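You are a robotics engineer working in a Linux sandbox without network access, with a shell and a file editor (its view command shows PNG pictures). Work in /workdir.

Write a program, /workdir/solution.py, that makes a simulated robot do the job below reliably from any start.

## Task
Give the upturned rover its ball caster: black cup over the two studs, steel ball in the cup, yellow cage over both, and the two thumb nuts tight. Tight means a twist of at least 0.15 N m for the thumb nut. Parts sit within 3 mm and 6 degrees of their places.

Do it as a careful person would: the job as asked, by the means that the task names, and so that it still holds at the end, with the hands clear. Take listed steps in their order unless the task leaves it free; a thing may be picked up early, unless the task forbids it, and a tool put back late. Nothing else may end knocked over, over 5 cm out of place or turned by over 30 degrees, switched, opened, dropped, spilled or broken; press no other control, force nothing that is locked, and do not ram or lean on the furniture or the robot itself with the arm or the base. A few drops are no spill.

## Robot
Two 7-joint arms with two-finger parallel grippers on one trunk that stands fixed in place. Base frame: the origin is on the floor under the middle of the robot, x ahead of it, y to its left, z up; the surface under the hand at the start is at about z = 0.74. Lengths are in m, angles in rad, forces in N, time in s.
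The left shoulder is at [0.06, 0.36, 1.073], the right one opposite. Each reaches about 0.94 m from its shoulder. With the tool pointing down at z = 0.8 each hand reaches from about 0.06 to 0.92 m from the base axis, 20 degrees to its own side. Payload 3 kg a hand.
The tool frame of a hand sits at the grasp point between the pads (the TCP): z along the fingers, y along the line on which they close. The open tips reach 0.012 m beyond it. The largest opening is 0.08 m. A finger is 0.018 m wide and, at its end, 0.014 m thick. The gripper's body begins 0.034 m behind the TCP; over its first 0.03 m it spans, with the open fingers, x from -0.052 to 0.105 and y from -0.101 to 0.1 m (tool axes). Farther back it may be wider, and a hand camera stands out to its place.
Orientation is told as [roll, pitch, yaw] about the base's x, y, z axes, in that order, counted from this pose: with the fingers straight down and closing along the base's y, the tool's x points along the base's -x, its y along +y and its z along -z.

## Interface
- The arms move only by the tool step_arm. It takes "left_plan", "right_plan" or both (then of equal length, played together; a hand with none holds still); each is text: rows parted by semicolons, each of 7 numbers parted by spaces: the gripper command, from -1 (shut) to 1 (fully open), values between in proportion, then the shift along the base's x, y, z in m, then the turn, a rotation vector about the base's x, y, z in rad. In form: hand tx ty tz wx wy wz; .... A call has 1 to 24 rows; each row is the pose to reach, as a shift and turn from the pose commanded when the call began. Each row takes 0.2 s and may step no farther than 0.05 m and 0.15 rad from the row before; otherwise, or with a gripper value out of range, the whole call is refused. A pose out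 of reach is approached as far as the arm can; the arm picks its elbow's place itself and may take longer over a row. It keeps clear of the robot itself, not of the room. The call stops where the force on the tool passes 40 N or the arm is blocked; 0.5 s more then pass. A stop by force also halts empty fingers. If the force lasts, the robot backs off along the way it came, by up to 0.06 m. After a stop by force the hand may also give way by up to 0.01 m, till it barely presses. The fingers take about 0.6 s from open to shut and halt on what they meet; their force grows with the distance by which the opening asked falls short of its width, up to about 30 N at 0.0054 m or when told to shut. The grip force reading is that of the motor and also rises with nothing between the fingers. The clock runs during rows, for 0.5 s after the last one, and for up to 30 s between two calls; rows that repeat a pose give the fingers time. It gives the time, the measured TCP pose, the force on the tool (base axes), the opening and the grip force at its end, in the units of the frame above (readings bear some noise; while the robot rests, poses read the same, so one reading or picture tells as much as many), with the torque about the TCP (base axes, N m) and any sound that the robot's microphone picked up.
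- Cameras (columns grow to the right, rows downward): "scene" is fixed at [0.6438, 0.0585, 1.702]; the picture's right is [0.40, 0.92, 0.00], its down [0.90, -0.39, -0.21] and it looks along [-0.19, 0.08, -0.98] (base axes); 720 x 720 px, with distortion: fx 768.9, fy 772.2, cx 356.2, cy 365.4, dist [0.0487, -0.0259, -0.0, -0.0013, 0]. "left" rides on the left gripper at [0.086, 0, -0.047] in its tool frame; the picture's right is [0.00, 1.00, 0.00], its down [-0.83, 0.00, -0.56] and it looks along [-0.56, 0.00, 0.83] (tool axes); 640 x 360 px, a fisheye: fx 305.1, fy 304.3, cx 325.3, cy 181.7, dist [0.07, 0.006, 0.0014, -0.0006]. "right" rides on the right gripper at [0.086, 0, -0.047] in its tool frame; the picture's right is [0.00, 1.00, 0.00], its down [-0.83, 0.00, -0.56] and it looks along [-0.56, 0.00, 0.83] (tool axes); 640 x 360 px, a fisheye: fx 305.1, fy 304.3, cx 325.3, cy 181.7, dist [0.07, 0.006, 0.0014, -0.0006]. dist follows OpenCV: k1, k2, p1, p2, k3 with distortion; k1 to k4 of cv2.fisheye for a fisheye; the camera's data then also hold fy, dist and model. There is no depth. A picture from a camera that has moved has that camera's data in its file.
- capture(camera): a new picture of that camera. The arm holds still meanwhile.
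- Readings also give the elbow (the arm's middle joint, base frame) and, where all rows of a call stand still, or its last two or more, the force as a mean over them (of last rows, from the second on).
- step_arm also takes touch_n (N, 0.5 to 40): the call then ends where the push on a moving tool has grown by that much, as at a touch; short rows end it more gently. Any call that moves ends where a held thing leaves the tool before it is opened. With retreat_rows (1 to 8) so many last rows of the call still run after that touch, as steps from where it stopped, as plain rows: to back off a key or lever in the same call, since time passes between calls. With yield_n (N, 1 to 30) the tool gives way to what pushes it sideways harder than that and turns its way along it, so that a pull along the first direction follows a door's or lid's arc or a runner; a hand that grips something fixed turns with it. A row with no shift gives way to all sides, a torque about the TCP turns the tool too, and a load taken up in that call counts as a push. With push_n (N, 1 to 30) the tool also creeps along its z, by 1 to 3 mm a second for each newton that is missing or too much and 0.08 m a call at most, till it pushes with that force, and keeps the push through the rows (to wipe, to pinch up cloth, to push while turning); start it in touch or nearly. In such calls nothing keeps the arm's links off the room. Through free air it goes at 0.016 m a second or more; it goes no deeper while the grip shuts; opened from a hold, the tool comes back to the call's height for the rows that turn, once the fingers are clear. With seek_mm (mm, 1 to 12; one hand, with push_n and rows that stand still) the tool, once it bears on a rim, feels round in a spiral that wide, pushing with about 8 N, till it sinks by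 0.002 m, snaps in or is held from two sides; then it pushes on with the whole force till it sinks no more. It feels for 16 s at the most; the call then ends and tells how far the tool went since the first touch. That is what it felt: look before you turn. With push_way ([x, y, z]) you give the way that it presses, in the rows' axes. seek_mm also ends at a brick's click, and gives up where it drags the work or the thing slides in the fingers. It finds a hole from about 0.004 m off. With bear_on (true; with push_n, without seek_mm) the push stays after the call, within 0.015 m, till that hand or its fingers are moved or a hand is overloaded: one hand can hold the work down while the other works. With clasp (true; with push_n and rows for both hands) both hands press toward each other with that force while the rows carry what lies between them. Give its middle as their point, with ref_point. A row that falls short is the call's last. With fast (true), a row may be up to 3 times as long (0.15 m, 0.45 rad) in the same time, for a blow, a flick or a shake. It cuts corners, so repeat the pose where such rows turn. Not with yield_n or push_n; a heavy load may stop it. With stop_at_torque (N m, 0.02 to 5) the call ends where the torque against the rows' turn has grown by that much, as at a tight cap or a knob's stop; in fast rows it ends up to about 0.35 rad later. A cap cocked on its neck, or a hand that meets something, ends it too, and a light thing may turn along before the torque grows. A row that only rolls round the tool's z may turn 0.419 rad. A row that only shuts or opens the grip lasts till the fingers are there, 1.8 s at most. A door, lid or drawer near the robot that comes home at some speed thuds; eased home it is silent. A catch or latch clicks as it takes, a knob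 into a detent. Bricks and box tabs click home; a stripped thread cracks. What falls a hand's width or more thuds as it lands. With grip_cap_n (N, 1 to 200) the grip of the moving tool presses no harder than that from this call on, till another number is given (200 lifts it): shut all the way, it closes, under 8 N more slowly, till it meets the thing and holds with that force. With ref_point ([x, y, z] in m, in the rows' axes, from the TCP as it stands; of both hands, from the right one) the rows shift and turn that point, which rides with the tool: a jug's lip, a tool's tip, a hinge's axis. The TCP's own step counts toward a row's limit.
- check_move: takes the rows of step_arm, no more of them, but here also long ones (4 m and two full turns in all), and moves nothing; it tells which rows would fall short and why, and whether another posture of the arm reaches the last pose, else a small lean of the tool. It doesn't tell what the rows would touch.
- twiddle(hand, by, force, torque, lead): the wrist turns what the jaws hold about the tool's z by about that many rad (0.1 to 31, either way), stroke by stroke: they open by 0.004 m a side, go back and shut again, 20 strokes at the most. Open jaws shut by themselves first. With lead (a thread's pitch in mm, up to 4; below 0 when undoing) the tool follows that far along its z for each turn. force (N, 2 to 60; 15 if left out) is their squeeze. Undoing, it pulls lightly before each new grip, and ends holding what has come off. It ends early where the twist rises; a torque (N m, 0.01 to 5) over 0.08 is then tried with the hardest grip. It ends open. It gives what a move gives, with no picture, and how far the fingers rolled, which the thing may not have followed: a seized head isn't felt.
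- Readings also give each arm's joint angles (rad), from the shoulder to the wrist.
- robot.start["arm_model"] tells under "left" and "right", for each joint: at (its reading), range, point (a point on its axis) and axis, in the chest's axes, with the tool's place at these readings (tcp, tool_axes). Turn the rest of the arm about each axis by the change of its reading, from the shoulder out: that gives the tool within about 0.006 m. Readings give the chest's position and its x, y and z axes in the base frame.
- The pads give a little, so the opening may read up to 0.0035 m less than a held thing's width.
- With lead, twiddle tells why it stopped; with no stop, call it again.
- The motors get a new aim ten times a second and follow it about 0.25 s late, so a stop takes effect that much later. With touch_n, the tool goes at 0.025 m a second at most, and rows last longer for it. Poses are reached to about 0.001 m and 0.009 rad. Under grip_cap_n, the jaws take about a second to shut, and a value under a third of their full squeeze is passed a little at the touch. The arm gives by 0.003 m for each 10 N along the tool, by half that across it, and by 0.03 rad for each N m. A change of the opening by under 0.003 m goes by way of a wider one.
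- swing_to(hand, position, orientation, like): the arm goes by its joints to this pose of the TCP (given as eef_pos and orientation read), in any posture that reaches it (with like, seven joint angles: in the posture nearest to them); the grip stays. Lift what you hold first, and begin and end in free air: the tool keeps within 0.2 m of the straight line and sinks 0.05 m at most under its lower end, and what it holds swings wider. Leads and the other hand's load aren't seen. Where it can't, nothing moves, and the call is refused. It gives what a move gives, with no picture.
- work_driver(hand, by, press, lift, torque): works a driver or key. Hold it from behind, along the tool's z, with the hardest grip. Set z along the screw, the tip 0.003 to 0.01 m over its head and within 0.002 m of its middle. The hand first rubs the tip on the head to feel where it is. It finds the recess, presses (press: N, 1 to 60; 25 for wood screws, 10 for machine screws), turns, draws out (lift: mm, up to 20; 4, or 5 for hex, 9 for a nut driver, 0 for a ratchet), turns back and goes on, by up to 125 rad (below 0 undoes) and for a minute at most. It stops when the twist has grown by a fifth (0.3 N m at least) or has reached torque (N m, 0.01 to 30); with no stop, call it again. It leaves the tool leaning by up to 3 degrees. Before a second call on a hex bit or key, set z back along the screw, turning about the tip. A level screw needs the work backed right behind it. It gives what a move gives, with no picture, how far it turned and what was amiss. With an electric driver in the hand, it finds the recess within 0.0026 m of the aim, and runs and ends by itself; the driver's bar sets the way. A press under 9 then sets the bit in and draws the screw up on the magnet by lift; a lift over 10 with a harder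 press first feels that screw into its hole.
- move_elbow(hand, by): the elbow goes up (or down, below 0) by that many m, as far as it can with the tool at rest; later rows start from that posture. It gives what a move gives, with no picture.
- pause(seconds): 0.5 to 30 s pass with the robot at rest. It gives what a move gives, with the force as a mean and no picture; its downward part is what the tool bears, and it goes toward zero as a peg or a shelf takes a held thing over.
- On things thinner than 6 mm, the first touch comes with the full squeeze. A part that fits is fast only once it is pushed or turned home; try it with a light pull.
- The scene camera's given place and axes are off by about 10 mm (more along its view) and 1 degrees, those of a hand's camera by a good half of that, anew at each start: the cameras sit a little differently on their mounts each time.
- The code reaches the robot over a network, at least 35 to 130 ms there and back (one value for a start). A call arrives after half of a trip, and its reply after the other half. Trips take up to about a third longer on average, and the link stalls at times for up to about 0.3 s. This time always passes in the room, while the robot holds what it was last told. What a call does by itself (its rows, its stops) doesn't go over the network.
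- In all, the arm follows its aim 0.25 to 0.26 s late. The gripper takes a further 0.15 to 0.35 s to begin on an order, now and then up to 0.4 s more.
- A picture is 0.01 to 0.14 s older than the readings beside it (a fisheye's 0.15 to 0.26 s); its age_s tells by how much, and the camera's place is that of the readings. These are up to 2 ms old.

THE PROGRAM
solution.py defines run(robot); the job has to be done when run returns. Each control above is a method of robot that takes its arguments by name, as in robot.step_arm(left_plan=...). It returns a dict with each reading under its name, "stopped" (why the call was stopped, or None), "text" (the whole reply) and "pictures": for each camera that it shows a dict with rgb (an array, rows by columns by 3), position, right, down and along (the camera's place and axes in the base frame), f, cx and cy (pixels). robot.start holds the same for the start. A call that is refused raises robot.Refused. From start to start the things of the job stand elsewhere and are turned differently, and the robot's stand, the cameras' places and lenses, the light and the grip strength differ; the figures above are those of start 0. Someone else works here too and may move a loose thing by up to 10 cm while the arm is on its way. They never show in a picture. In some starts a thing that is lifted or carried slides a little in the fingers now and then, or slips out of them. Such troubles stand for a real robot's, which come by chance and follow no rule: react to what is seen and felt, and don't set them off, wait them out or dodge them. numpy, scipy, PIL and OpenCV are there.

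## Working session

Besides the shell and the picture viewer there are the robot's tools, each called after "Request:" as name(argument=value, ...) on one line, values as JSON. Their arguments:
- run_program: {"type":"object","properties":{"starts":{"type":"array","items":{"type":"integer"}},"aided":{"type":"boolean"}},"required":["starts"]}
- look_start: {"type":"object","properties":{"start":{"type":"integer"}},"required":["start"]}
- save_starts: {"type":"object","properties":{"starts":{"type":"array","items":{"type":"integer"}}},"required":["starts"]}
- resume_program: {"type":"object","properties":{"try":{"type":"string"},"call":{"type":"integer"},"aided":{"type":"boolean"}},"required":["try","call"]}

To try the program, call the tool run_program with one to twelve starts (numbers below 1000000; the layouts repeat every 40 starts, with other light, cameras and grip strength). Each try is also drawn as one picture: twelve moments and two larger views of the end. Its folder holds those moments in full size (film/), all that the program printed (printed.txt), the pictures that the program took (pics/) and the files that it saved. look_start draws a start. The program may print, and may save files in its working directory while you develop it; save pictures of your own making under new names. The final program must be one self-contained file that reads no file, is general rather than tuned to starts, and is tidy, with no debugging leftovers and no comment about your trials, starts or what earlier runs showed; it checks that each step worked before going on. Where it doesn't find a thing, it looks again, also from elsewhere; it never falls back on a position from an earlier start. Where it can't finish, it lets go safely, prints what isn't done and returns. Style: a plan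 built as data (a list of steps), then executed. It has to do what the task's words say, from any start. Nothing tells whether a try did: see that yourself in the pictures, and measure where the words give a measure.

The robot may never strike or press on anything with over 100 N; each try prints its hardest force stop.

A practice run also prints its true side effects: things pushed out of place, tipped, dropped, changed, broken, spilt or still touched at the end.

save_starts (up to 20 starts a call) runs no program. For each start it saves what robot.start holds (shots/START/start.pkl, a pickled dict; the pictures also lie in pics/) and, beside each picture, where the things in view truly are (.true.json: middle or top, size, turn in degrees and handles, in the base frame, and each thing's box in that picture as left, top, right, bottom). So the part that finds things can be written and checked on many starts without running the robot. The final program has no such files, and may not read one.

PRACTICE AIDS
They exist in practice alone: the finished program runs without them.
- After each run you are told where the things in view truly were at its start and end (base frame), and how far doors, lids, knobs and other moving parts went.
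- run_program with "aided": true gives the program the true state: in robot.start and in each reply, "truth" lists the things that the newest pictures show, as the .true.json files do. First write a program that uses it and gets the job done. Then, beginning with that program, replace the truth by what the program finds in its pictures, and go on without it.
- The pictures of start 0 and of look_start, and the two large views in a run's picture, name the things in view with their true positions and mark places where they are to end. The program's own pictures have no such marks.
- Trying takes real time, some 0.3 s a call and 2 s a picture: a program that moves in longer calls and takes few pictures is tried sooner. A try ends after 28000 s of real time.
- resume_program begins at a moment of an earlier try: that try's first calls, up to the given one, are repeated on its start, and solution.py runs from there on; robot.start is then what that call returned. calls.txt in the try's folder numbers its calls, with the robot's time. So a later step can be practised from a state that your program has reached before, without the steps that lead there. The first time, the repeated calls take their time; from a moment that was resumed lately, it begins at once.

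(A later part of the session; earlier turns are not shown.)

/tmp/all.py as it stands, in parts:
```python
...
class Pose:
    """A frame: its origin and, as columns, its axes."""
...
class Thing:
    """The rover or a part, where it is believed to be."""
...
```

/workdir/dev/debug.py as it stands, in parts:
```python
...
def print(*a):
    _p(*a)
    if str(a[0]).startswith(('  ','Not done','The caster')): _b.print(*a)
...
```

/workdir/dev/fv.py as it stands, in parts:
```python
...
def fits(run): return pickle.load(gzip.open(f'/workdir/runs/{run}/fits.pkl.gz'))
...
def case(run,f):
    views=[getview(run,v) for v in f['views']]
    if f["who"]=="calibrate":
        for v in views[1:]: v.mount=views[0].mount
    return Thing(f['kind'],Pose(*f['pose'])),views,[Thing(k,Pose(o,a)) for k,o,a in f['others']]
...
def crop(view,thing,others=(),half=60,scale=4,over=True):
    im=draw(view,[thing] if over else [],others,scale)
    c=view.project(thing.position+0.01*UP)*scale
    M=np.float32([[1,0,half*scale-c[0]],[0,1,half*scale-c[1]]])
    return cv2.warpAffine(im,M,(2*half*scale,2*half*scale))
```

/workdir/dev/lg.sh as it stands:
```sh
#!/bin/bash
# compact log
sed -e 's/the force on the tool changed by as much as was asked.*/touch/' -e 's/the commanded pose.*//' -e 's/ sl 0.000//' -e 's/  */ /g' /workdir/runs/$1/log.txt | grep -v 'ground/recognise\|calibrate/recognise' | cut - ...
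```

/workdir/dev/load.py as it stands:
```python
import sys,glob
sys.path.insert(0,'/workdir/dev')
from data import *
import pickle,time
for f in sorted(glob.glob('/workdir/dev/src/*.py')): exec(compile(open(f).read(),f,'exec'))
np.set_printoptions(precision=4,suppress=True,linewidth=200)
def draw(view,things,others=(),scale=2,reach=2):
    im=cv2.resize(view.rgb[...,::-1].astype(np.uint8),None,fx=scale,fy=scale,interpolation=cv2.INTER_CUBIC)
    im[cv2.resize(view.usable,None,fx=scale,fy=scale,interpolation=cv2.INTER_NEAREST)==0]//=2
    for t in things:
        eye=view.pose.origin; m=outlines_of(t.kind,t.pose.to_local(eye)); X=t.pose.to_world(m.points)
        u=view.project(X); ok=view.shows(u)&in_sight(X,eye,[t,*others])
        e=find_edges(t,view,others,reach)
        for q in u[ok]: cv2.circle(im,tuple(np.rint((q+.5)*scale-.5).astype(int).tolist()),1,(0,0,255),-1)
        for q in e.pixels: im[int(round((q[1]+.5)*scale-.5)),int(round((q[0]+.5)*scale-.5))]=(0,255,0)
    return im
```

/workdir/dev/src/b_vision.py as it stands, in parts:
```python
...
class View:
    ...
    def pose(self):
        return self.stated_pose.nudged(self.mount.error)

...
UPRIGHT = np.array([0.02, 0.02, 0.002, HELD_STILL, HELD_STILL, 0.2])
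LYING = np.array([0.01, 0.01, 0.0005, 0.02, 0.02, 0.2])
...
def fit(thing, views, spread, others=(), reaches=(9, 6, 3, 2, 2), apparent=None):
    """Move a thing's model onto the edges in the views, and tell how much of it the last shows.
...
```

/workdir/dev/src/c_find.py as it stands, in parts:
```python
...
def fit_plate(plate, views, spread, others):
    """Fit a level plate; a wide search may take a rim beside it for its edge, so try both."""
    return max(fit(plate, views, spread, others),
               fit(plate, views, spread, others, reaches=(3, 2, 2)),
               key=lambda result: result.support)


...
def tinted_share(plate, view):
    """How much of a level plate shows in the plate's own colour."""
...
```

Request:
run_program(starts=[1024,1025,1026,1027,1028,1029,1030,1031,1032,1033,1034,1062])

```text
start 1024: the program ran to its end; ended at 647 s after 369 calls; force stops 0; side effects: none; picture: runs/051_start1024/film.png
truly, at the start (base frame, m): upturned rover middle [0.687, -0.133, 0.787], turned 177.0 degrees; caster cup middle [0.738, 0.25, 0.757], turned -90.0 degrees; steel ball middle [0.82, 0.203, 0.753], turned 105.0 degrees; caster cage middle [0.646, 0.233, 0.763], turned 91.0 degrees; thumb nut middle [0.585, 0.185, 0.746], turned 11.0 degrees; thumb nut middle [0.622, -0.004, 0.746], turned -126.0 degrees; caster parts board middle [0.69, 0.21, 0.745], turned -90.0 degrees; eject button middle [0.841, 0.521, 1.014], slid to -0.0 (shut 0.0, open 0.002); memory stick middle [0.834, 0.384, 0.744], turned -70.0 degrees; fifteen-hole beam middle [0.878, 0.284, 0.749], turned -88.0 degrees; programming lead plug middle [0.832, 0.619, 0.968], turned -90.0 degrees; eleven-hole beam middle [0.906, 0.29, 0.749],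 turned -91.0 degrees; disc tray middle [0.908, 0.582, 1.036], slid to 0.0 (shut 0.0, open 0.14); tower power button middle [0.841, 0.58, 0.854], slid to -0.0 (shut 0.0, open 0.002); beams tray middle [0.92, 0.29, 0.76], turned -90.0 degrees; forty-tooth gear middle [0.88, 0.129, 0.747], turned -126.0 degrees
truly, at the end (base frame, m): upturned rover middle [0.687, -0.133, 0.787], turned 177.0 degrees; caster cup middle [0.691, -0.076, 0.802], turned -3.0 degrees; steel ball middle [0.691, -0.076, 0.822], turned -2.0 degrees; caster cage middle [0.691, -0.077, 0.814], turned 177.0 degrees; thumb nut middle [0.639, -0.074, 0.808], turned -15.0 degrees; thumb nut middle [0.743, -0.08, 0.808], turned -161.0 degrees
truly, parts that move: eject button slides from 0 (shut) to 2 (open) mm: -0 at the start, -0 to -0 on the way, -0 at the end; disc tray slides from 0 (shut) to 140 (open) mm: 0 at the start, 0 to 0 on the way, 0 at the end; tower power button slides from 0 (shut) to 2 (open) mm: -0 at the start, -0 to -0 on the way, -0 at the end; main mouse second button slides from 0 (shut) to 1 (open) mm: -0 at the start, -0 to -0 on the way, -0 at the end; main mouse wheel turns from 0 (shut) to 360 (open) degrees: -0 at the start, -0 to -0 on the way, -0 at the end; main mouse main button slides from 0 (shut) to 1 (open) mm: -0 at the start, -0 to -0 on the way, -0 at the end
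  the first nut holds against 0.25 N m, 0.0 mm above the cage
  the second nut holds against 0.27 N m, 0.1 mm above the cage
The caster is fitted and both nuts are tight.

start 1025: the program ran to its end; ended at 710 s after 416 calls; force stops 0; side effects: none; picture: runs/051_start1025/film.png
truly, at the start (base frame, m): upturned rover middle [0.676, -0.033, 0.787], turned -82.0 degrees; caster cup middle [0.659, 0.325, 0.757], turned -92.0 degrees; steel ball middle [0.541, 0.062, 0.753], turned -101.0 degrees; caster cage middle [0.569, 0.328, 0.763], turned -92.0 degrees; thumb nut middle [0.739, 0.324, 0.746], turned 74.0 degrees; thumb nut middle [0.542, 0.224, 0.751], turned 9.0 degrees; caster parts board middle [0.61, 0.287, 0.745], turned -92.0 degrees; nine-hole beam middle [0.81, -0.26, 0.745], turned -28.0 degrees
truly, at the end (base frame, m): upturned rover middle [0.675, -0.032, 0.787], turned -83.0 degrees; caster cup middle [0.62, -0.04, 0.802], turned -83.0 degrees; steel ball middle [0.62, -0.04, 0.822], turned -94.0 degrees; caster cage middle [0.62, -0.04, 0.814], turned -83.0 degrees; thumb nut middle [0.626, -0.091, 0.808], turned -36.0 degrees; thumb nut middle [0.613, 0.012, 0.808], turned -104.0 degrees; caster parts board middle [0.609, 0.287, 0.745], turned -92.0 degrees
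truly, parts that move: main mouse second button slides from 0 (shut) to 1 (open) mm: -0 at the start, -0 to -0 on the way, -0 at the end; main mouse wheel turns from 0 (shut) to 360 (open) degrees: -0 at the start, -0 to -0 on the way, -0 at the end; main mouse main button slides from 0 (shut) to 1 (open) mm: -0 at the start, -0 to -0 on the way, -0 at the end; tower power button slides from 0 (shut) to 2 (open) mm: -0 at the start, -0 to -0 on the way, -0 at the end
  the first nut holds against 0.30 N m, -0.1 mm above the cage
  the nut slipped out
  the second nut does not take the thread; turning it over
  the second nut holds against 0.33 N m, -0.0 mm above the cage
The caster is fitted and both nuts are tight.

start 1026: the program ran to its end; ended at 561 s after 323 calls; force stops 0; side effects: none; picture: runs/051_start1026/film.png
truly, at the start (base frame, m): upturned rover middle [0.686, -0.122, 0.787], turned 144.0 degrees; caster cup middle [0.71, 0.211, 0.757], turned -107.0 degrees; steel ball middle [0.749, 0.04, 0.753], turned -39.0 degrees; caster cage middle [0.633, 0.252, 0.763], turned -90.0 degrees; thumb nut middle [0.815, 0.321, 0.746], turned -161.0 degrees; thumb nut middle [0.655, 0.111, 0.751], turned 35.0 degrees; caster parts board middle [0.674, 0.212, 0.745], turned -90.0 degrees; nine-hole beam middle [0.86, -0.31, 0.745], turned -28.0 degrees; model wheel middle [0.894, -0.15, 0.755], turned -58.0 degrees
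truly, at the end (base frame, m): upturned rover middle [0.687, -0.123, 0.787], turned 143.0 degrees; caster cup middle [0.72, -0.077, 0.802], turned 144.0 degrees; steel ball middle [0.72, -0.077, 0.822], turned -75.0 degrees; caster cage middle [0.72, -0.078, 0.814], turned -36.0 degrees; thumb nut middle [0.679, -0.047, 0.808], turned 137.0 degrees; thumb nut middle [0.762, -0.109, 0.808], turned 80.0 degrees
truly, parts that move: main mouse second button slides from 0 (shut) to 1 (open) mm: -0 at the start, -0 to -0 on the way, -0 at the end; main mouse wheel turns from 0 (shut) to 360 (open) degrees: -0 at the start, -0 to -0 on the way, -0 at the end; main mouse main button slides from 0 (shut) to 1 (open) mm: -0 at the start, -0 to -0 on the way, -0 at the end; tower power button slides from 0 (shut) to 2 (open) mm: -0 at the start, -0 to -0 on the way, -0 at the end
  the first nut holds against 0.32 N m, -0.0 mm above the cage
  the second nut holds against 0.30 N m, 0.0 mm above the cage
The caster is fitted and both nuts are tight.

start 1027: the program ran to its end; ended at 738 s after 426 calls; force stops 0; side effects: none; picture: runs/051_start1027/film.png
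truly, at the start (base frame, m): upturned rover middle [0.745, -0.125, 0.787], turned -162.0 degrees; caster cup middle [0.816, 0.236, 0.757], turned -85.0 degrees; steel ball middle [0.791, 0.109, 0.758], turned 105.0 degrees; caster cage middle [0.726, 0.228, 0.763], turned -85.0 degrees; thumb nut middle [0.628, 0.105, 0.746], turned 25.0 degrees; thumb nut middle [0.631, 0.019, 0.746], turned -108.0 degrees; caster parts board middle [0.772, 0.192, 0.745], turned -85.0 degrees
truly, at the end (base frame, m): upturned rover middle [0.745, -0.125, 0.787], turned -163.0 degrees; caster cup middle [0.728, -0.071, 0.802], turned -163.0 degrees; steel ball middle [0.728, -0.071, 0.822], turned -163.0 degrees; caster cage middle [0.728, -0.072, 0.814], turned 17.0 degrees; thumb nut middle [0.679, -0.086, 0.808], turned 31.0 degrees; thumb nut middle [0.779, -0.057, 0.808], turned -92.0 degrees
truly, parts that move: main mouse second button slides from 0 (shut) to 1 (open) mm: -0 at the start, -0 to -0 on the way, -0 at the end; main mouse wheel turns from 0 (shut) to 360 (open) degrees: -0 at the start, -0 to -0 on the way, -0 at the end; main mouse main button slides from 0 (shut) to 1 (open) mm: -0 at the start, -0 to -0 on the way, -0 at the end
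  the cup is not where it was
  the first nut holds against 0.29 N m, -0.0 mm above the cage
  the second nut holds against 0.36 N m, 0.0 mm above the cage
The caster is fitted and both nuts are tight.

start 1028: the program ran to its end; ended at 647 s after 380 calls; force stops 0; side effects: none; picture: runs/051_start1028/film.png
truly, at the start (base frame, m): upturned rover middle [0.775, -0.052, 0.787], turned -98.0 degrees; caster cup middle [0.761, 0.271, 0.757], turned -89.0 degrees; steel ball middle [0.859, 0.204, 0.753], turned -5.0 degrees; caster cage middle [0.671, 0.269, 0.763], turned -89.0 degrees; thumb nut middle [0.752, 0.16, 0.751], turned -168.0 degrees; thumb nut middle [0.644, -0.026, 0.746], turned -12.0 degrees; caster parts board middle [0.714, 0.23, 0.745], turned -89.0 degrees; main mouse middle [0.766, 0.574, 0.761], turned -48.0 degrees; hard mouse pad middle [0.737, 0.593, 0.741], turned -87.0 degrees; main mouse second button middle [0.796, 0.581, 0.767], slid to -0.0 (shut 0.0, open 0.001); main mouse wheel middle [0.787, 0.593, 0.767], turned to -0.0 degrees (shut 0.0, open 360.0); main mouse main button middle [0.777, 0.603, 0.767], slid to -0.0 (shut 0.0, open 0.001); memory stick middle [0.884, 0.384, 0.744], turned -70.0 degrees; tower power button middle [0.891, 0.58, 0.854], slid to -0.0 (shut 0.0, open 0.002); nine-hole beam middle [0.91, -0.31, 0.745], turned -28.0 degrees
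truly, at the end (base frame, m): upturned rover middle [0.774, -0.052, 0.787], turned -99.0 degrees; caster cup middle [0.719, -0.043, 0.802], turned -99.0 degrees; steel ball middle [0.719, -0.043, 0.822], turned 33.0 degrees; caster cage middle [0.718, -0.043, 0.814], turned -99.0 degrees; thumb nut middle [0.71, -0.094, 0.808], turned -159.0 degrees; thumb nut middle [0.727, 0.008, 0.808], turned 177.0 degrees
truly, parts that move: main mouse second button slides from 0 (shut) to 1 (open) mm: -0 at the start, -0 to -0 on the way, -0 at the end; main mouse wheel turns from 0 (shut) to 360 (open) degrees: -0 at the start, -0 to -0 on the way, -0 at the end; main mouse main button slides from 0 (shut) to 1 (open) mm: -0 at the start, -0 to -0 on the way, -0 at the end; tower power button slides from 0 (shut) to 2 (open) mm: -0 at the start, -0 to -0 on the way, -0 at the end
  the first nut holds against 0.28 N m, 0.1 mm above the cage
  the second nut holds against 0.34 N m, -0.3 mm above the cage
The caster is fitted and both nuts are tight.

start 1029: the program ran to its end; ended at 637 s after 370 calls; force stops 0; side effects: none; picture: runs/051_start1029/film.png
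truly, at the start (base frame, m): upturned rover middle [0.669, -0.022, 0.787], turned -98.0 degrees; caster cup middle [0.69, 0.293, 0.757], turned -101.0 degrees; steel ball middle [0.523, 0.3, 0.753], turned 86.0 degrees; caster cage middle [0.626, 0.3, 0.763], turned -93.0 degrees; thumb nut middle [0.538, 0.086, 0.746], turned 112.0 degrees; thumb nut middle [0.533, 0.033, 0.746], turned -44.0 degrees; caster parts board middle [0.665, 0.258, 0.745], turned -93.0 degrees; memory stick middle [0.784, 0.434, 0.744], turned -70.0 degrees; fifteen-hole beam middle [0.828, 0.334, 0.749], turned -88.0 degrees; model wheel middle [0.844, -0.1, 0.755], turned -58.0 degrees; eleven-hole beam middle [0.856, 0.34, 0.749], turned -91.0 degrees; nine-hole beam middle [0.81, -0.26, 0.745], turned -28.0 degrees; forty-tooth gear middle [0.83, 0.179, 0.747], turned -126.0 degrees; main mouse middle [0.666, 0.624, 0.761], turned -48.0 degrees; wheels tray middle [0.87, -0.1, 0.76], turned -90.0 degrees; beams tray middle [0.87, 0.34, 0.76], turned -90.0 degrees
truly, at the end (base frame, m): upturned rover middle [0.668, -0.02, 0.787], turned -100.0 degrees; caster cup middle [0.612, -0.011, 0.802], turned -99.0 degrees; steel ball middle [0.612, -0.011, 0.822], turned 77.0 degrees; caster cage middle [0.613, -0.011, 0.814], turned -99.0 degrees; thumb nut middle [0.604, -0.062, 0.808], turned 109.0 degrees; thumb nut middle [0.621, 0.041, 0.808], turned -153.0 degrees
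truly, parts that move: main mouse second button slides from 0 (shut) to 1 (open) mm: -0 at the start, -0 to -0 on the way, -0 at the end; main mouse wheel turns from 0 (shut) to 360 (open) degrees: -0 at the start, -0 to -0 on the way, -0 at the end; main mouse main button slides from 0 (shut) to 1 (open) mm: -0 at the start, -0 to -0 on the way, -0 at the end
  the first nut holds against 0.39 N m, 0.2 mm above the cage
  the nut is not where it was
  the second nut holds against 0.25 N m, 0.1 mm above the cage
The caster is fitted and both nuts are tight.

start 1030: the program ran to its end; ended at 595 s after 343 calls; force stops 0; side effects: none; picture: runs/051_start1030/film.png
truly, at the start (base frame, m): upturned rover middle [0.631, -0.11, 0.787], turned 98.0 degrees; caster cup middle [0.689, 0.23, 0.757], turned 105.0 degrees; steel ball middle [0.706, 0.034, 0.753], turned 34.0 degrees; caster cage middle [0.598, 0.25, 0.763], turned -90.0 degrees; thumb nut middle [0.765, 0.158, 0.746], turned 52.0 degrees; thumb nut middle [0.522, 0.186, 0.746], turned 147.0 degrees; caster parts board middle [0.64, 0.21, 0.745], turned -90.0 degrees; eject button middle [0.791, 0.521, 1.014], slid to -0.0 (shut 0.0, open 0.002)
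truly, at the end (base frame, m): upturned rover middle [0.631, -0.111, 0.787], turned 98.0 degrees; caster cup middle [0.686, -0.104, 0.802], turned 98.0 degrees; steel ball middle [0.686, -0.104, 0.822], turned -48.0 degrees; caster cage middle [0.686, -0.104, 0.814], turned -82.0 degrees; thumb nut middle [0.693, -0.155, 0.808], turned 19.0 degrees; thumb nut middle [0.679, -0.052, 0.808], turned 41.0 degrees
truly, parts that move: eject button slides from 0 (shut) to 2 (open) mm: -0 at the start, -0 to -0 on the way, -0 at the end; main mouse second button slides from 0 (shut) to 1 (open) mm: -0 at the start, -0 to -0 on the way, -0 at the end; main mouse wheel turns from 0 (shut) to 360 (open) degrees: -0 at the start, -0 to -0 on the way, -0 at the end; main mouse main button slides from 0 (shut) to 1 (open) mm: -0 at the start, -0 to -0 on the way, -0 at the end
  the first nut holds against 0.28 N m, 0.1 mm above the cage
  the second nut holds against 0.31 N m, 0.0 mm above the cage
The caster is fitted and both nuts are tight.

start 1031: the program ran to its end; ended at 792 s after 446 calls; force stops 0; side effects: none; picture: runs/051_start1031/film.png
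truly, at the start (base frame, m): upturned rover middle [0.761, -0.17, 0.787], turned 3.0 degrees; caster cup middle [0.787, 0.212, 0.757], turned 115.0 degrees; steel ball middle [0.738, 0.01, 0.753], turned -13.0 degrees; caster cage middle [0.706, 0.216, 0.763], turned -90.0 degrees; thumb nut middle [0.681, -0.024, 0.746], turned -92.0 degrees; thumb nut middle [0.602, 0.013, 0.746], turned -40.0 degrees; caster parts board middle [0.748, 0.176, 0.745], turned -90.0 degrees; nine-hole beam middle [0.91, -0.36, 0.745], turned -28.0 degrees
truly, at the end (base frame, m): upturned rover middle [0.757, -0.171, 0.787], turned 2.0 degrees; caster cup middle [0.759, -0.227, 0.802], turned -178.0 degrees; steel ball middle [0.759, -0.227, 0.822], turned 147.0 degrees; caster cage middle [0.758, -0.227, 0.814], turned 2.0 degrees; thumb nut middle [0.706, -0.229, 0.808], turned -51.0 degrees; thumb nut middle [0.81, -0.225, 0.808], turned -130.0 degrees
truly, parts that move: main mouse second button slides from 0 (shut) to 1 (open) mm: -0 at the start, -0 to -0 on the way, -0 at the end; main mouse wheel turns from 0 (shut) to 360 (open) degrees: -0 at the start, -0 to -0 on the way, -0 at the end; main mouse main button slides from 0 (shut) to 1 (open) mm: -0 at the start, -0 to -0 on the way, -0 at the end; tower power button slides from 0 (shut) to 2 (open) mm: -0 at the start, -0 to -0 on the way, -0 at the end
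  the cage slipped out
  the first nut holds against 0.35 N m, 0.1 mm above the cage
  the second nut holds against 0.31 N m, 0.0 mm above the cage
The caster is fitted and both nuts are tight.

start 1032: the program ran to its end; ended at 878 s after 525 calls; force stops 0; side effects: none; picture: runs/051_start1032/film.png
truly, at the start (base frame, m): upturned rover middle [0.755, -0.169, 0.787], turned -157.0 degrees; caster cup middle [0.774, 0.189, 0.757], turned 85.0 degrees; steel ball middle [0.856, 0.123, 0.753], turned -82.0 degrees; caster cage middle [0.698, 0.2, 0.763], turned -90.0 degrees; thumb nut middle [0.646, -0.005, 0.746], turned 129.0 degrees; thumb nut middle [0.624, 0.186, 0.746], turned 151.0 degrees; caster parts board middle [0.74, 0.16, 0.745], turned -90.0 degrees
truly, at the end (base frame, m): upturned rover middle [0.757, -0.175, 0.787], turned -157.0 degrees; caster cup middle [0.736, -0.124, 0.802], turned -156.0 degrees; steel ball middle [0.736, -0.124, 0.822], turned -118.0 degrees; caster cage middle [0.736, -0.124, 0.814], turned -156.0 degrees; thumb nut middle [0.783, -0.103, 0.808], turned 58.0 degrees; thumb nut middle [0.687, -0.144, 0.808], turned 109.0 degrees
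truly, parts that move: main mouse second button slides from 0 (shut) to 1 (open) mm: -0 at the start, -0 to -0 on the way, -0 at the end; main mouse wheel turns from 0 (shut) to 360 (open) degrees: -0 at the start, -0 to -0 on the way, -0 at the end; main mouse main button slides from 0 (shut) to 1 (open) mm: -0 at the start, -0 to -0 on the way, -0 at the end; tower power button slides from 0 (shut) to 2 (open) mm: -0 at the start, -0 to -0 on the way, -0 at the end; top drawer slides from 0 (shut) to 380 (open) mm: 0 at the start, 0 to 0 on the way, 0 at the end; generator crank turns from 0 (shut) to 360 (open) degrees: -0 at the start, -0 to -0 on the way, -0 at the end
  the cup stopped 16.0 mm from its seat; lining it up again
  the cage slipped out
  the first nut holds against 0.28 N m, -0.2 mm above the cage
  the nut slipped out
  the nut is not where it was
  the second nut holds against 0.30 N m, 0.0 mm above the cage
The caster is fitted and both nuts are tight.

start 1033: the program ran to its end; ended at 680 s after 397 calls; force stops 0; side effects: none; picture: runs/051_start1033/film.png
truly, at the start (base frame, m): upturned rover middle [0.684, -0.134, 0.787], turned 163.0 degrees; caster cup middle [0.708, 0.249, 0.757], turned -95.0 degrees; steel ball middle [0.646, 0.022, 0.753], turned -81.0 degrees; caster cage middle [0.632, 0.255, 0.763], turned -90.0 degrees; thumb nut middle [0.801, 0.146, 0.746], turned 0.0 degrees; thumb nut middle [0.814, 0.258, 0.746], turned -16.0 degrees; caster parts board middle [0.674, 0.215, 0.745], turned -90.0 degrees; memory stick middle [0.834, 0.384, 0.744], turned -70.0 degrees; fifteen-hole beam middle [0.878, 0.284, 0.749], turned -88.0 degrees; programming lead plug middle [0.832, 0.619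, 0.968], turned -90.0 degrees; eleven-hole beam middle [0.906, 0.29, 0.749], turned -91.0 degrees; main mouse middle [0.716, 0.574, 0.761], turned -48.0 degrees; disc tray middle [0.908, 0.582, 1.036], slid to 0.0 (shut 0.0, open 0.14); forty-tooth gear middle [0.88, 0.129, 0.747], turned -126.0 degrees; tower power button middle [0.841, 0.58, 0.854], slid to -0.0 (shut 0.0, open 0.002)
truly, at the end (base frame, m): upturned rover middle [0.685, -0.134, 0.787], turned 163.0 degrees; caster cup middle [0.702, -0.08, 0.802], turned -17.0 degrees; steel ball middle [0.702, -0.08, 0.822], turned -158.0 degrees; caster cage middle [0.702, -0.08, 0.814], turned 163.0 degrees; thumb nut middle [0.752, -0.095, 0.808], turned 170.0 degrees; thumb nut middle [0.652, -0.065, 0.808], turned 34.0 degrees
truly, parts that move: disc tray slides from 0 (shut) to 140 (open) mm: 0 at the start, 0 to 0 on the way, 0 at the end; tower power button slides from 0 (shut) to 2 (open) mm: -0 at the start, -0 to -0 on the way, -0 at the end; main mouse second button slides from 0 (shut) to 1 (open) mm: -0 at the start, -0 to -0 on the way, -0 at the end; main mouse wheel turns from 0 (shut) to 360 (open) degrees: -0 at the start, -0 to -0 on the way, -0 at the end; main mouse main button slides from 0 (shut) to 1 (open) mm: -0 at the start, -0 to -0 on the way, -0 at the end
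  the nut is not where it was
  the first nut holds against 0.38 N m, -0.1 mm above the cage
  the second nut holds against 0.27 N m, -0.1 mm above the cage
The caster is fitted and both nuts are tight.

start 1034: the program ran to its end; ended at 584 s after 338 calls; force stops 0; side effects: none; picture: runs/051_start1034/film.png
truly, at the start (base frame, m): upturned rover middle [0.611, -0.124, 0.787], turned 72.0 degrees; caster cup middle [0.602, 0.271, 0.757], turned -166.0 degrees; steel ball middle [0.554, 0.177, 0.758], turned -7.0 degrees; caster cage middle [0.475, 0.285, 0.758], turned 89.0 degrees; thumb nut middle [0.714, 0.197, 0.746], turned -88.0 degrees; thumb nut middle [0.635, 0.041, 0.746], turned -168.0 degrees; nine-hole beam middle [0.76, -0.31, 0.745], turned -28.0 degrees; model wheel middle [0.794, -0.15, 0.755], turned -58.0 degrees; caster parts board middle [0.59, 0.21, 0.745], turned -90.0 degrees; model wheel middle [0.846, -0.21, 0.755], turned -62.0 degrees; wheels tray middle [0.82, -0.15, 0.76], turned -90.0 degrees; thirty-six-tooth gear middle [0.79, -0.39, 0.743], turned -90.0 degrees; model wheel middle [0.846, -0.09, 0.755], turned -52.0 degrees; thirty-six-tooth gear middle [0.78, 0.011, 0.747], turned -78.0 degrees; generator crank middle [0.863, -0.55, 0.823], turned to -0.0 degrees (shut 0.0, open 360.0); fifteen-hole beam middle [0.778, 0.284, 0.749], turned -88.0 degrees
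truly, at the end (base frame, m): upturned rover middle [0.611, -0.125, 0.787], turned 73.0 degrees; caster cup middle [0.665, -0.142, 0.802], turned 73.0 degrees; steel ball middle [0.665, -0.142, 0.822], turned -143.0 degrees; caster cage middle [0.665, -0.142, 0.814], turned 73.0 degrees; thumb nut middle [0.68, -0.092, 0.808], turned 143.0 degrees; thumb nut middle [0.649, -0.191, 0.808], turned 20.0 degrees; main mouse middle [0.616, 0.574, 0.761], turned -48.0 degrees; hard mouse pad middle [0.587, 0.593, 0.741], turned -87.0 degrees; main mouse second button middle [0.646, 0.581, 0.767], slid to -0.0 (shut 0.0, open 0.001); caster parts board middle [0.59, 0.21, 0.745], turned -90.0 degrees
truly, parts that move: generator crank turns from 0 (shut) to 360 (open) degrees: -0 at the start, -0 to -0 on the way, -0 at the end; main mouse main button slides from 0 (shut) to 1 (open) mm: -0 at the start, -0 to -0 on the way, -0 at the end; main mouse second button slides from 0 (shut) to 1 (open) mm: -0 at the start, -0 to -0 on the way, -0 at the end; main mouse wheel turns from 0 (shut) to 360 (open) degrees: -0 at the start, -0 to -0 on the way, -0 at the end
  the first nut holds against 0.26 N m, 0.0 mm above the cage
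  the second nut holds against 0.31 N m, 0.0 mm above the cage
The caster is fitted and both nuts are tight.

start 1062: the program ran to its end; ended at 578 s after 337 calls; force stops 0; side effects: none; picture: runs/051_start1062/film.png
truly, at the start (base frame, m): upturned rover middle [0.602, -0.112, 0.787], turned -13.0 degrees; caster cup middle [0.65, 0.27, 0.757], turned -90.0 degrees; steel ball middle [0.702, 0.059, 0.753], turned -97.0 degrees; caster cage middle [0.548, 0.25, 0.763], turned -90.0 degrees; thumb nut middle [0.468, 0.136, 0.746], turned 158.0 degrees; thumb nut middle [0.494, 0.359, 0.746], turned -53.0 degrees; eject button middle [0.741, 0.521, 1.014], slid to -0.0 (shut 0.0, open 0.002); caster parts board middle [0.59, 0.21, 0.745], turned -90.0 degrees; nine-hole beam middle [0.76, -0.31, 0.745], turned -28.0 degrees; fifteen-hole beam middle [0.778, 0.284, 0.749], turned -88.0 degrees; memory stick middle [0.734, 0.384, 0.744], turned -70.0 degrees; model wheel middle [0.794, -0.15, 0.755], turned -58.0 degrees; eleven-hole beam middle [0.806, 0.29, 0.749], turned -91.0 degrees; disc tray middle [0.808, 0.582, 1.036], slid to 0.0 (shut 0.0, open 0.14); beams tray middle [0.82, 0.29, 0.76], turned -90.0 degrees; forty-tooth gear middle [0.78, 0.129, 0.747], turned -126.0 degrees
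truly, at the end (base frame, m): upturned rover middle [0.597, -0.111, 0.787], turned -16.0 degrees; caster cup middle [0.583, -0.166, 0.802], turned 164.0 degrees; steel ball middle [0.583, -0.166, 0.822], turned -55.0 degrees; caster cage middle [0.582, -0.165, 0.814], turned -16.0 degrees; thumb nut middle [0.532, -0.151, 0.808], turned 122.0 degrees; thumb nut middle [0.632, -0.179, 0.808], turned -47.0 degrees; main mouse middle [0.616, 0.574, 0.761], turned -48.0 degrees; hard mouse pad middle [0.587, 0.593, 0.741], turned -87.0 degrees; main mouse main button middle [0.627, 0.603, 0.767], slid to -0.0 (shut 0.0, open 0.001); main mouse wheel middle [0.637, 0.593, 0.767], turned to -0.0 degrees (shut 0.0, open 360.0); main mouse second button middle [0.646, 0.581, 0.767], slid to -0.0 (shut 0.0, open 0.001)
truly, parts that move: eject button slides from 0 (shut) to 2 (open) mm: -0 at the start, -0 to -0 on the way, -0 at the end; disc tray slides from 0 (shut) to 140 (open) mm: 0 at the start, 0 to 0 on the way, 0 at the end; main mouse main button slides from 0 (shut) to 1 (open) mm: -0 at the start, -0 to -0 on the way, -0 at the end; main mouse wheel turns from 0 (shut) to 360 (open) degrees: -0 at the start, -0 to -0 on the way, -0 at the end; main mouse second button slides from 0 (shut) to 1 (open) mm: -0 at the start, -0 to -0 on the way, -0 at the end; tower power button slides from 0 (shut) to 2 (open) mm: -0 at the start, -0 to -0 on the way, -0 at the end
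  the cup is not where it was
  the cup does not show in its place
  the first nut holds against 0.32 N m, 0.1 mm above the cage
  the second nut holds against 0.28 N m, 0.3 mm above the cage
The caster is fitted and both nuts are tight.
```

```bash
cd /workdir; wc -l solution.py; dev/lg.sh 051_start1062 190 | sed -n 5,32p; echo ------; dev/lg.sh 051_start1032 190 | sed -n 5,34p
```

```text
2197 solution.py
== #21 t=32.1
put the cup over the studs
 fit recognise/fit_plate cage ['039l'] sup 0.97 at [0.5491 0.2523 0.7437] yaw 1.564 sl 0.004 moved [-0.3 0.1 1.2]
 fit recognise/fit_plate cage ['039l'] sup 0.97 at [0.5491 0.2523 0.7437] yaw 1.564 sl 0.004 moved [-0.3 0. 1.2]
 fit recognise/fit_plate cage ['044l'] sup 0.91 at [0.5473 0.2514 0.7421] yaw 1.562 sl 0.003 moved [ 1. -0.8 -0.4]
 fit recognise/fit_plate cage ['044l'] sup 0.92 at [0.5473 0.2514 0.7422] yaw 1.562 sl 0.002 moved [ 1. -0.8 -0.3]
 fit recognise/fit_plate cage ['048l'] sup 0.93 at [0.5513 0.2529 0.7423] yaw 1.564 sl 0.008 moved [ 0.6 0.1 -0.2]
 fit recognise/fit_plate cage ['048l'] sup 0.92 at [0.5513 0.2529 0.7423] yaw 1.564 sl 0.008 moved [ 0.6 0.1 -0.2]
 fit recognise/fit_plate cage ['051l'] sup 0.85 at [0.5517 0.2496 0.7426] yaw 1.565 sl 0.001 moved [ 0.9 -0.6 0.1]
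 fit recognise/fit_plate cage ['051l'] sup 0.84 at [0.5517 0.2496 0.7426] yaw 1.565 sl 0.002 moved [ 1. -0.6 0.1]
 fit recognise/fit_plate cage ['055l'] sup 0.88 at [0.5507 0.2524 0.7429] yaw 1.564 sl 0.007 moved [1. 0.2 0.4]
 fit recognise/fit_plate cage ['055l'] sup 0.87 at [0.5507 0.2525 0.743 ] yaw 1.565 sl 0.008 moved [1. 0.2 0.5]
 fit take_up/calibrate cage ['039l', '044l', '048l', '051l', '055l'] sup 0.77 at [0.5488 0.2504 0.7449] yaw 1.572 moved [-2. -2. 2.4] mount [-0.0023 -0.0005 -0.0018 -0.0034 0.001 -0.0079]
 fit recognise/fit_plate cup ['058l'] sup 0.41 at [0.6505 0.2712 0.7569] yaw 1.576 moved [-1.5 -0.5 14.4]
 fit recognise/fit_plate cup ['058l'] sup 0.90 at [0.6504 0.2699 0.7447] yaw 1.577 moved [-1.6 -1.8 2.2]
 grasp #40 cup left cost 0.2 crowd 0.0 yaw -1.56 lean -0.00 direct True
 fit close_fit/close_fit cup ['067l'] sup 0.23 at [0.6562 0.2695 0.7446] yaw 1.574 moved [ 5.9 -0.4 -0.1]
 fit fit_to_grasp/<genexpr> cup ['058l', '067l'] sup 0.26 at [0.6507 0.2705 0.7639] yaw 1.575 moved [ 0.4 0.6 19.3]
 the cup is not where it was
 fit recognise/fit_plate cup ['075l'] sup 0.93 at [0.6038 0.2368 0.7451] yaw 1.682 moved [-0.3 0.5 2.6]
 fit recognise/fit_plate cup ['075l'] sup 0.93 at [0.6038 0.2368 0.7451] yaw 1.682 moved [-0.3 0.5 2.6]
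 fit recognise/fit_plate cup ['078l'] sup 0.93 at [0.6035 0.2368 0.7447] yaw 1.681 moved [-0. 0.5 2.2]
 fit recognise/fit_plate cup ['078l'] sup 0.93 at [0.6035 0.2368 0.7447] yaw 1.681 moved [-0. 0.5 2.2]
 fit recognise/fit_plate cage ['078l'] sup 0.98 at [0.5485 0.2503 0.7449] yaw 1.571 moved [0.4 0. 2.4]
 fit recognise/fit_plate cage ['078l'] sup 0.98 at [0.5485 0.2503 0.7449] yaw 1.571 moved [0.4 0. 2.4]
 fit recognise/recognise nut ['078l'] sup 0.72 at [0.4683 0.1361 0.7407] yaw 0.000 moved [-0.5 -0.1 -1.8]
 grasp #53 cup left cost 1.8 crowd 0.0 yaw -0.15 lean -0.00 direct True
 fit fit_to_grasp/<genexpr> cup ['078l', '085l'] sup 0.87 at [0.6034 0.2369 0.745 ] yaw 1.681 moved [-0.1 0.2 0.3]
------
== #21 t=32.4
put the cup over the studs
 fit recognise/fit_plate cage ['040l'] sup 1.00 at [0.6954 0.1995 0.7393] yaw 1.570 sl 0.007 moved [-0.3 -0.4 -3.2]
 fit recognise/fit_plate cage ['040l'] sup 1.00 at [0.6954 0.1995 0.7393] yaw 1.570 sl 0.006 moved [-0.3 -0.4 -3.2]
 fit recognise/fit_plate cage ['044l'] sup 0.90 at [0.6987 0.1985 0.7379] yaw 1.571 sl 0.004 moved [ 3.1 -0.7 -4.6]
 fit recognise/fit_plate cage ['044l'] sup 0.92 at [0.6987 0.1984 0.7379] yaw 1.571 sl 0.004 moved [ 3.1 -0.7 -4.6]
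 fit recognise/fit_plate cage ['048l'] sup 0.99 at [0.6962 0.2002 0.7394] yaw 1.570 sl 0.011 moved [ 1.2 1.7 -3.1]
 fit recognise/fit_plate cage ['048l'] sup 0.99 at [0.6962 0.2002 0.7394] yaw 1.570 sl 0.010 moved [ 1.3 1.7 -3.1]
 fit recognise/fit_plate cage ['051l'] sup 0.87 at [0.6967 0.2009 0.7398] yaw 1.573 sl 0.009 moved [ 2.6 -0.6 -2.7]
 fit recognise/fit_plate cage ['051l'] sup 0.89 at [0.6967 0.2009 0.7398] yaw 1.573 sl 0.009 moved [ 2.6 -0.6 -2.7]
 fit recognise/fit_plate cage ['055l'] sup 0.82 at [0.6978 0.1986 0.7388] yaw 1.574 sl 0.007 moved [ 2.2 -1. -3.7]
 fit recognise/fit_plate cage ['055l'] sup 0.82 at [0.6978 0.1986 0.7389] yaw 1.574 sl 0.007 moved [ 2.2 -1. -3.6]
 fit take_up/calibrate cage ['040l', '044l', '048l', '051l', '055l'] sup 0.80 at [0.6976 0.2 0.744 ] yaw 1.569 moved [-0.2 1.4 1.5] mount [ 0.0028 0.0008 -0.0041 -0.0075 -0.0075 0. ]
 fit recognise/fit_plate cup ['058l'] sup 0.97 at [0.7738 0.1887 0.7438] yaw 1.485 moved [-0.1 0.3 1.3]
 fit recognise/fit_plate cup ['058l'] sup 0.97 at [0.7738 0.1887 0.7438] yaw 1.485 moved [-0.1 0.3 1.3]
 fit recognise/fit_plate cage ['058l'] sup 1.00 at [0.6977 0.2 0.7437] yaw 1.569 moved [0.1 0.1 1.2]
 fit recognise/fit_plate cage ['058l'] sup 1.00 at [0.6977 0.2 0.7437] yaw 1.569 moved [0.1 0.1 1.2]
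 fit recognise/recognise nut ['058l'] sup 0.75 at [ 0.6454 -0.004 0.7393] yaw -0.000 moved [-0.6 -3.3 -3.2]
 grasp #40 cup left cost 4.3 crowd 0.2 yaw -1.66 lean 0.00 direct False
 fit recognise/fit_plate cage ['062l'] sup 0.98 at [0.6989 0.2004 0.7417] yaw 1.569 moved [ 0.4 0.6 -0.8]
 fit recognise/fit_plate cage ['062l'] sup 0.98 at [0.699 0.2004 0.7417] yaw 1.570 moved [ 0.4 0.6 -0.8]
 fit recognise/recognise nut ['062l'] sup 0.63 at [ 0.645 -0.005 0.7413] yaw -0.000 moved [-0. -0. -1.2]
 fit recognise/recognise nut ['062l'] sup 0.78 at [0.6238 0.185 0.7412] yaw -0.000 moved [-0.3 0.2 -1.3]
 set down at [ 0.6858 -0.05 0.7625]
 fit fit_to_grasp/<genexpr> cup ['058l', '072l'] sup 0.84 at [0.7736 0.1893 0.7442] yaw 1.485 moved [-0.2 0.6 0.4]
 #57 t=91.7 ["stopped in row 10 (left hand): touch
 fit recognise/fit_plate cup ['103r'] sup 0.97 at [ 0.6852 -0.0521 0.7403] yaw -2.617 moved [ 0.6 1.8 -2.2]
 fit recognise/fit_plate cup ['103r'] sup 0.97 at [ 0.6852 -0.0521 0.7403] yaw -2.617 moved [ 0.6 1.8 -2.2]
 fit fetch/rover_in rover ['103r'] sup 0.91 at [ 0.7327 -0.1185 0.79 ] yaw -2.743 moved [ 0.2 0.5 -0. ]
 fit recognise/recognise nut ['103r'] sup 0.74 at [ 0.6454 -0.0071 0.7423] yaw -0.000 moved [-0.3 -0.6 -0.2]
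```

```bash
cd /workdir; dev/lg.sh 051_start1062 190 | sed -n 33,52p; echo ------; dev/lg.sh 051_start1032 190 | grep -v fit_plate | sed -n 16,34p; ls runs/051_start1062/pics | grep png | head -30 | tr '\n' ' '
```

```text
 fit measure_grip/fit_in_hand cup ['097l'] sup 0.84 at [ 0.5901 -0.1656 0.8595] yaw -0.221 sl 0.009 moved [0.7 0.8 0.3]
 fit trim_rover/rover_in rover ['097l'] sup 0.89 at [ 0.5904 -0.165 0.79 ] yaw -0.222 moved [ 2.1 1.4 -0. ]
 #73 t=108.8 ["stopped in row 17 (left hand): touch
 fit trim_rover/rover_in rover ['112l'] sup 0.87 at [ 0.5905 -0.165 0.79 ] yaw -0.220 moved [ 0.1 -0.1 -0. ]
 fit install/shows_in_place cup ['112l'] sup 0.66 at [ 0.5921 -0.1655 0.7926] yaw -0.225 sl 0.124 moved [ 1.6 -0.5 2.6]
 the cup does not show in its place
 fit trim_rover/rover_in rover ['118l'] sup 0.69 at [ 0.5896 -0.165 0.79 ] yaw -0.225 moved [-0.8 0. 0. ]
 fit fell_into_place/shows_in_place cup ['118l'] sup 0.67 at [ 0.5911 -0.1653 0.7898] yaw -0.226 sl 0.003 moved [ 1.4 -0.3 -0.2]
== #82 t=118.1
put the ball in the cup
 fit fetch/rover_in rover ['121l'] sup 0.63 at [ 0.5909 -0.1625 0.79 ] yaw -0.219 moved [ 1.2 2.5 -0. ]
 grasp #85 ball left cost 0.2 crowd 0.1 yaw -1.05 lean -0.00 direct True
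 ball ['121l', '129l'] sup 0.94 at [0.7026 0.0596 0.74 ] moved [ 0.2 -0.1 -2.5] err []
 fit trim_rover/rover_in rover ['140l'] sup 0.85 at [ 0.5893 -0.1652 0.79 ] yaw -0.223 moved [-0.3 -0.2 -0. ]
 #101 t=146.4 ["stopped in row 10 (left hand): touch
 fit trim_rover/rover_in rover ['149l'] sup 0.86 at [ 0.5897 -0.1653 0.79 ] yaw -0.221 moved [ 0.4 -0. -0. ]
== #105 t=149.6
put the cage over both
 fit recognise/fit_plate cage ['153l'] sup 0.94 at [0.5486 0.2502 0.7449] yaw 1.572 moved [-0.2 0.1 2.4]
 fit recognise/fit_plate cage ['153l'] sup 0.94 at [0.5486 0.2502 0.7449] yaw 1.572 moved [-0.2 0.1 2.4]
------
 fit recognise/recognise nut ['103r'] sup 0.74 at [ 0.6454 -0.0071 0.7423] yaw -0.000 moved [-0.3 -0.6 -0.2]
 fit recognise/recognise nut ['103r'] sup 0.97 at [0.6242 0.1846 0.7399] yaw 0.000 moved [-0.1 3.2 -2.6]
 grasp #63 cup right cost 1.9 crowd 1.9 yaw 0.52 lean 0.00 direct True
 fit fit_to_grasp/<genexpr> cup ['103r', '110r'] sup 0.91 at [ 0.6852 -0.0518 0.7399] yaw -2.617 moved [-0.1 0.3 -0.4]
 fit measure_grip/fit_in_hand cup ['119r'] sup 0.83 at [ 0.7341 -0.12 0.8604] yaw -2.744 sl 0.005 moved [ 0.7 -0.3 0.2]
 fit trim_rover/rover_in rover ['119r'] sup 0.87 at [ 0.7327 -0.1179 0.79 ] yaw -2.744 moved [ 0.2 1. -0. ]
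 #86 t=131.3 ["stopped in row 4 (right hand): touch
 #88 t=139.4 ['the right tool went since the first touch: [-0.002, -0.0043, -0.0091]', 'stopped in row 2 (right hand): it sank and bears again, or is held from two sides; 
 the cup stopped 16.0 mm from its seat; lining it up again
 fit measure_grip/fit_in_hand cup ['142r'] sup 0.89 at [ 0.7335 -0.1176 0.86 ] yaw -2.826 sl 0.060 moved [ 0.9 -0.1 -1. ]
 fit trim_rover/rover_in rover ['142r'] sup 0.87 at [ 0.7327 -0.1182 0.79 ] yaw -2.744 moved [-0. -0.3 -0. ]
 fit measure_grip/fit_in_hand cup ['145r'] sup 0.88 at [ 0.7324 -0.1178 0.8606] yaw -2.746 sl 0.001 moved [-0.1 0.5 -0. ]
 fit trim_rover/rover_in rover ['145r'] sup 0.83 at [ 0.7325 -0.1178 0.79 ] yaw -2.743 moved [-0.2 0.3 -0. ]
 #106 t=159.1 ["stopped in row 17 (right hand): touch
 fit trim_rover/rover_in rover ['162r'] sup 0.82 at [ 0.7328 -0.1188 0.79 ] yaw -2.745 moved [ 0.4 -1. -0. ]
 fit install/shows_in_place cup ['162r'] sup 0.86 at [ 0.7329 -0.1192 0.7897] yaw -2.740 sl 0.018 moved [ 0.1 -0.3 -0.3]
== #110 t=162.5
put the ball in the cup
 grasp #114 ball left cost 5.3 crowd 0.1 yaw -2.88 lean 0.40 direct False
000_left.png 000_right.png 000_scene.png 003_scene.png 007_right.png 011_right.png 014_right.png 018_right.png 022_right.png 025_right.png 030_left.png 034_left.png 038_left.png 041_left.png 045_left.png 048_left.png 054_left.png 061_left.png 064_left.png 069_left.png 081_left.png 094_left.png 100_left.png 103_left.png 108_left.png 119_left.png 127_left.png 130_left.png 135_left.png 145_left.png 
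```

```bash
cd /workdir/dev; cat > t1.py <<'E'
from fv import *
run='051_start1062'
F=[f for f in fits(run) if f['kind']=='cup' and f['who']=='shows_in_place']
ims=[]
for f in F:
    th,views,others=case(run,f)
    row=[crop(views[0],th,others,half=180,scale=1,over=False),crop(views[0],th,others,half=180,scale=1), crop(views[0],Thing('cup',Pose(*f['out'])),others,half=180,scale=1)]
    ims.append(np.hstack(row))
    for name,sp,kw in [('lying',LYING,dict(reaches=(5,3,2,2))),('narrow',LYING,dict(reaches=(3,2,2))),('wide',LYING,{}),('upright',UPRIGHT,dict(reaches=(5,3,2,2)))]:
        r=fit(th,views,sp,others,**kw); print('  ',name,round(r.support,2),1000*(r.pose.origin-th.position),round(r.pose.slant,3))
cv2.imwrite('/tmp/o.png',np.vstack(ims))
E
python3 t1.py; cd ..; grep -h "shows_in_place" runs/0[45]*/log.txt | awk '{k=$3; for(i=1;i<=NF;i++) {if($i=="sup") s=$(i+1); if($i=="sl") l=$(i+1)}; if (s<0.75||l>0.03) print $2,k,s,l}' | sort | uniq -c
```

```text
   lying 0.66 [ 1.5754 -0.4669  2.5786] 0.124
   narrow 0.84 [ 0.6165 -0.4631 -0.6532] 0.004
   wide 0.73 [ 1.2015 -0.6696  2.1414] 0.138
   upright 0.52 [1.6845 1.1185 3.3553] 0.0
   lying 0.67 [ 1.4319 -0.2851 -0.1756] 0.003
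   narrow 0.67 [ 1.4293 -0.283  -0.1734] 0.002
   wide 0.43 [-3.3085  0.0142  0.3453] 0.07
   upright 0.66 [ 1.5507 -0.4024 -0.4047] 0.0
      1 fell_into_place/shows_in_place cage 0.36 0.026
      1 fell_into_place/shows_in_place cage 0.37 0.051
      1 fell_into_place/shows_in_place cage 0.40 0.045
      1 fell_into_place/shows_in_place cage 0.40 0.060
      1 fell_into_place/shows_in_place cage 0.42 0.045
      1 fell_into_place/shows_in_place cage 0.43 0.010
      1 fell_into_place/shows_in_place cage 0.49 0.038
      1 fell_into_place/shows_in_place cage 0.54 0.030
      1 fell_into_place/shows_in_place cage 0.56 0.016
      1 fell_into_place/shows_in_place cage 0.56 0.035
      1 fell_into_place/shows_in_place cage 0.57 0.034
      1 fell_into_place/shows_in_place cup 0.67 0.003
      1 install/shows_in_place cage 0.51 0.097
      2 install/shows_in_place cage 0.72 0.009
      1 install/shows_in_place cage 0.74 0.003
      1 install/shows_in_place cage 0.74 0.010
      1 install/shows_in_place cup 0.50 0.006
      1 install/shows_in_place cup 0.66 0.013
      1 install/shows_in_place cup 0.66 0.124
      1 install/shows_in_place cup 0.67 0.007
      1 install/shows_in_place cup 0.68 0.007
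      1 install/shows_in_place cup 0.70 0.010
      1 install/shows_in_place cup 0.73 0.115
```

View /tmp/o.png

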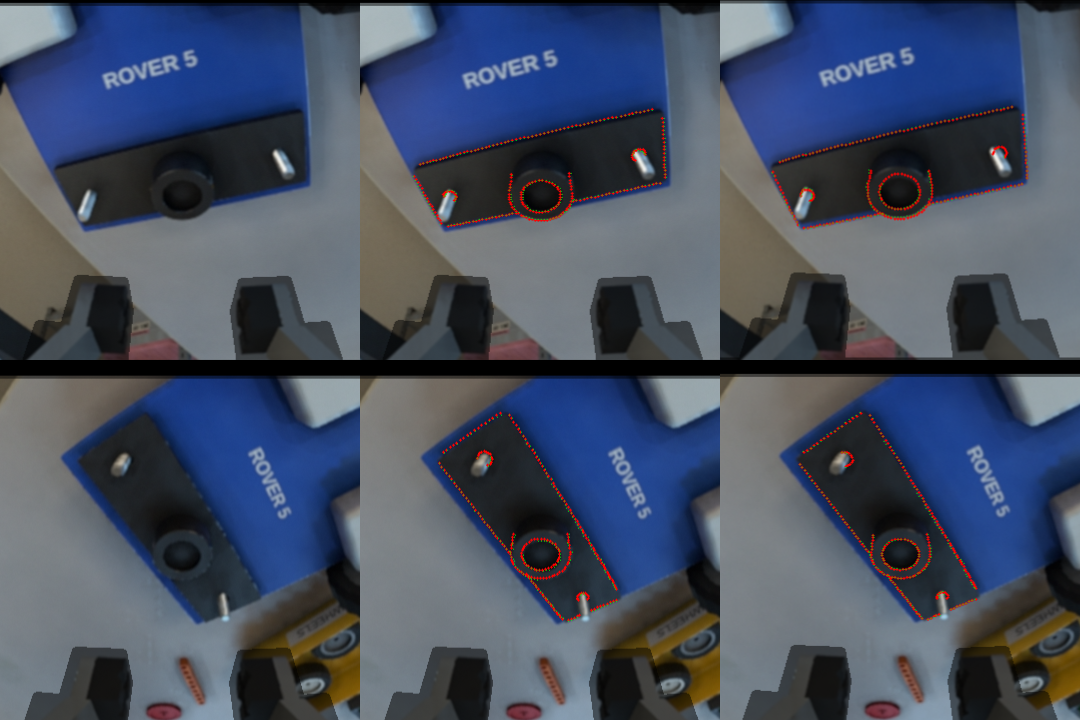

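```bash
cd /workdir/dev; cat > t5.py <<'E'
from fv import *
from multiprocessing import Pool
runs=[p.split('/')[-2] for p in sorted(glob.glob('/workdir/runs/0[345]*/fits.pkl.gz'))]
def ok(r,th,view): return bool(r.support>=0.5 and r.pose.slant<0.06 and np.linalg.norm(r.pose.origin-th.position)<0.003 and tinted_share(th,view)>0.25)
def one(run):
    out=[]
    for f in fits(run):
        if f['who']!='shows_in_place': continue
        try: th,views,others=case(run,f)
        except Exception as e: continue
        a=fit(th,views,LYING,others,reaches=(5,3,2,2)); b=fit_plate(th,views,LYING,others)
        out.append((run,f['who2'],f['kind'],f['views'][0][0],ok(a,th,views[0]),ok(b,th,views[0]),round(a.support,2),round(b.support,2),round(b.pose.slant,3),np.round(1000*(b.pose.origin-th.position),1),round(tinted_share(th,views[0]),2)))
    return out
if __name__=='__main__':
    with Pool(2) as P: R=sum(P.map(one,runs),[])
    print(len(R), sum(r[4] and r[5] for r in R))
    for r in R:
        if r[4]!=r[5] or (r[1]=='install' and not r[5]) or (r[1]!='install' and r[5]): print(*r)
E
timeout 560 python3 t5.py
```

```text
234 214
033_start131 install cup 126l True False 0.56 0.64 0.018 [-4.6  1.4  3.3] 0.83
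041_start147 install cup 268r False True 0.73 0.88 0.002 [ 0.8  0.5 -0.3] 0.82
041_start147 fell_into_place cup 274r True True 0.85 0.85 0.014 [ 1.2 -0.5 -0.1] 0.95
045_start187 install cage 345r False True 0.51 0.98 0.001 [ 0.8 -0.2 -0.2] 0.76
045_start187 fell_into_place cage 357l True True 0.95 0.95 0.005 [1.1 0.3 0.9] 0.92
051_start1062 install cup 112l False True 0.66 0.84 0.004 [ 0.6 -0.5 -0.7] 0.94
051_start1062 fell_into_place cup 118l True True 0.67 0.67 0.002 [ 1.4 -0.3 -0.2] 0.94
```

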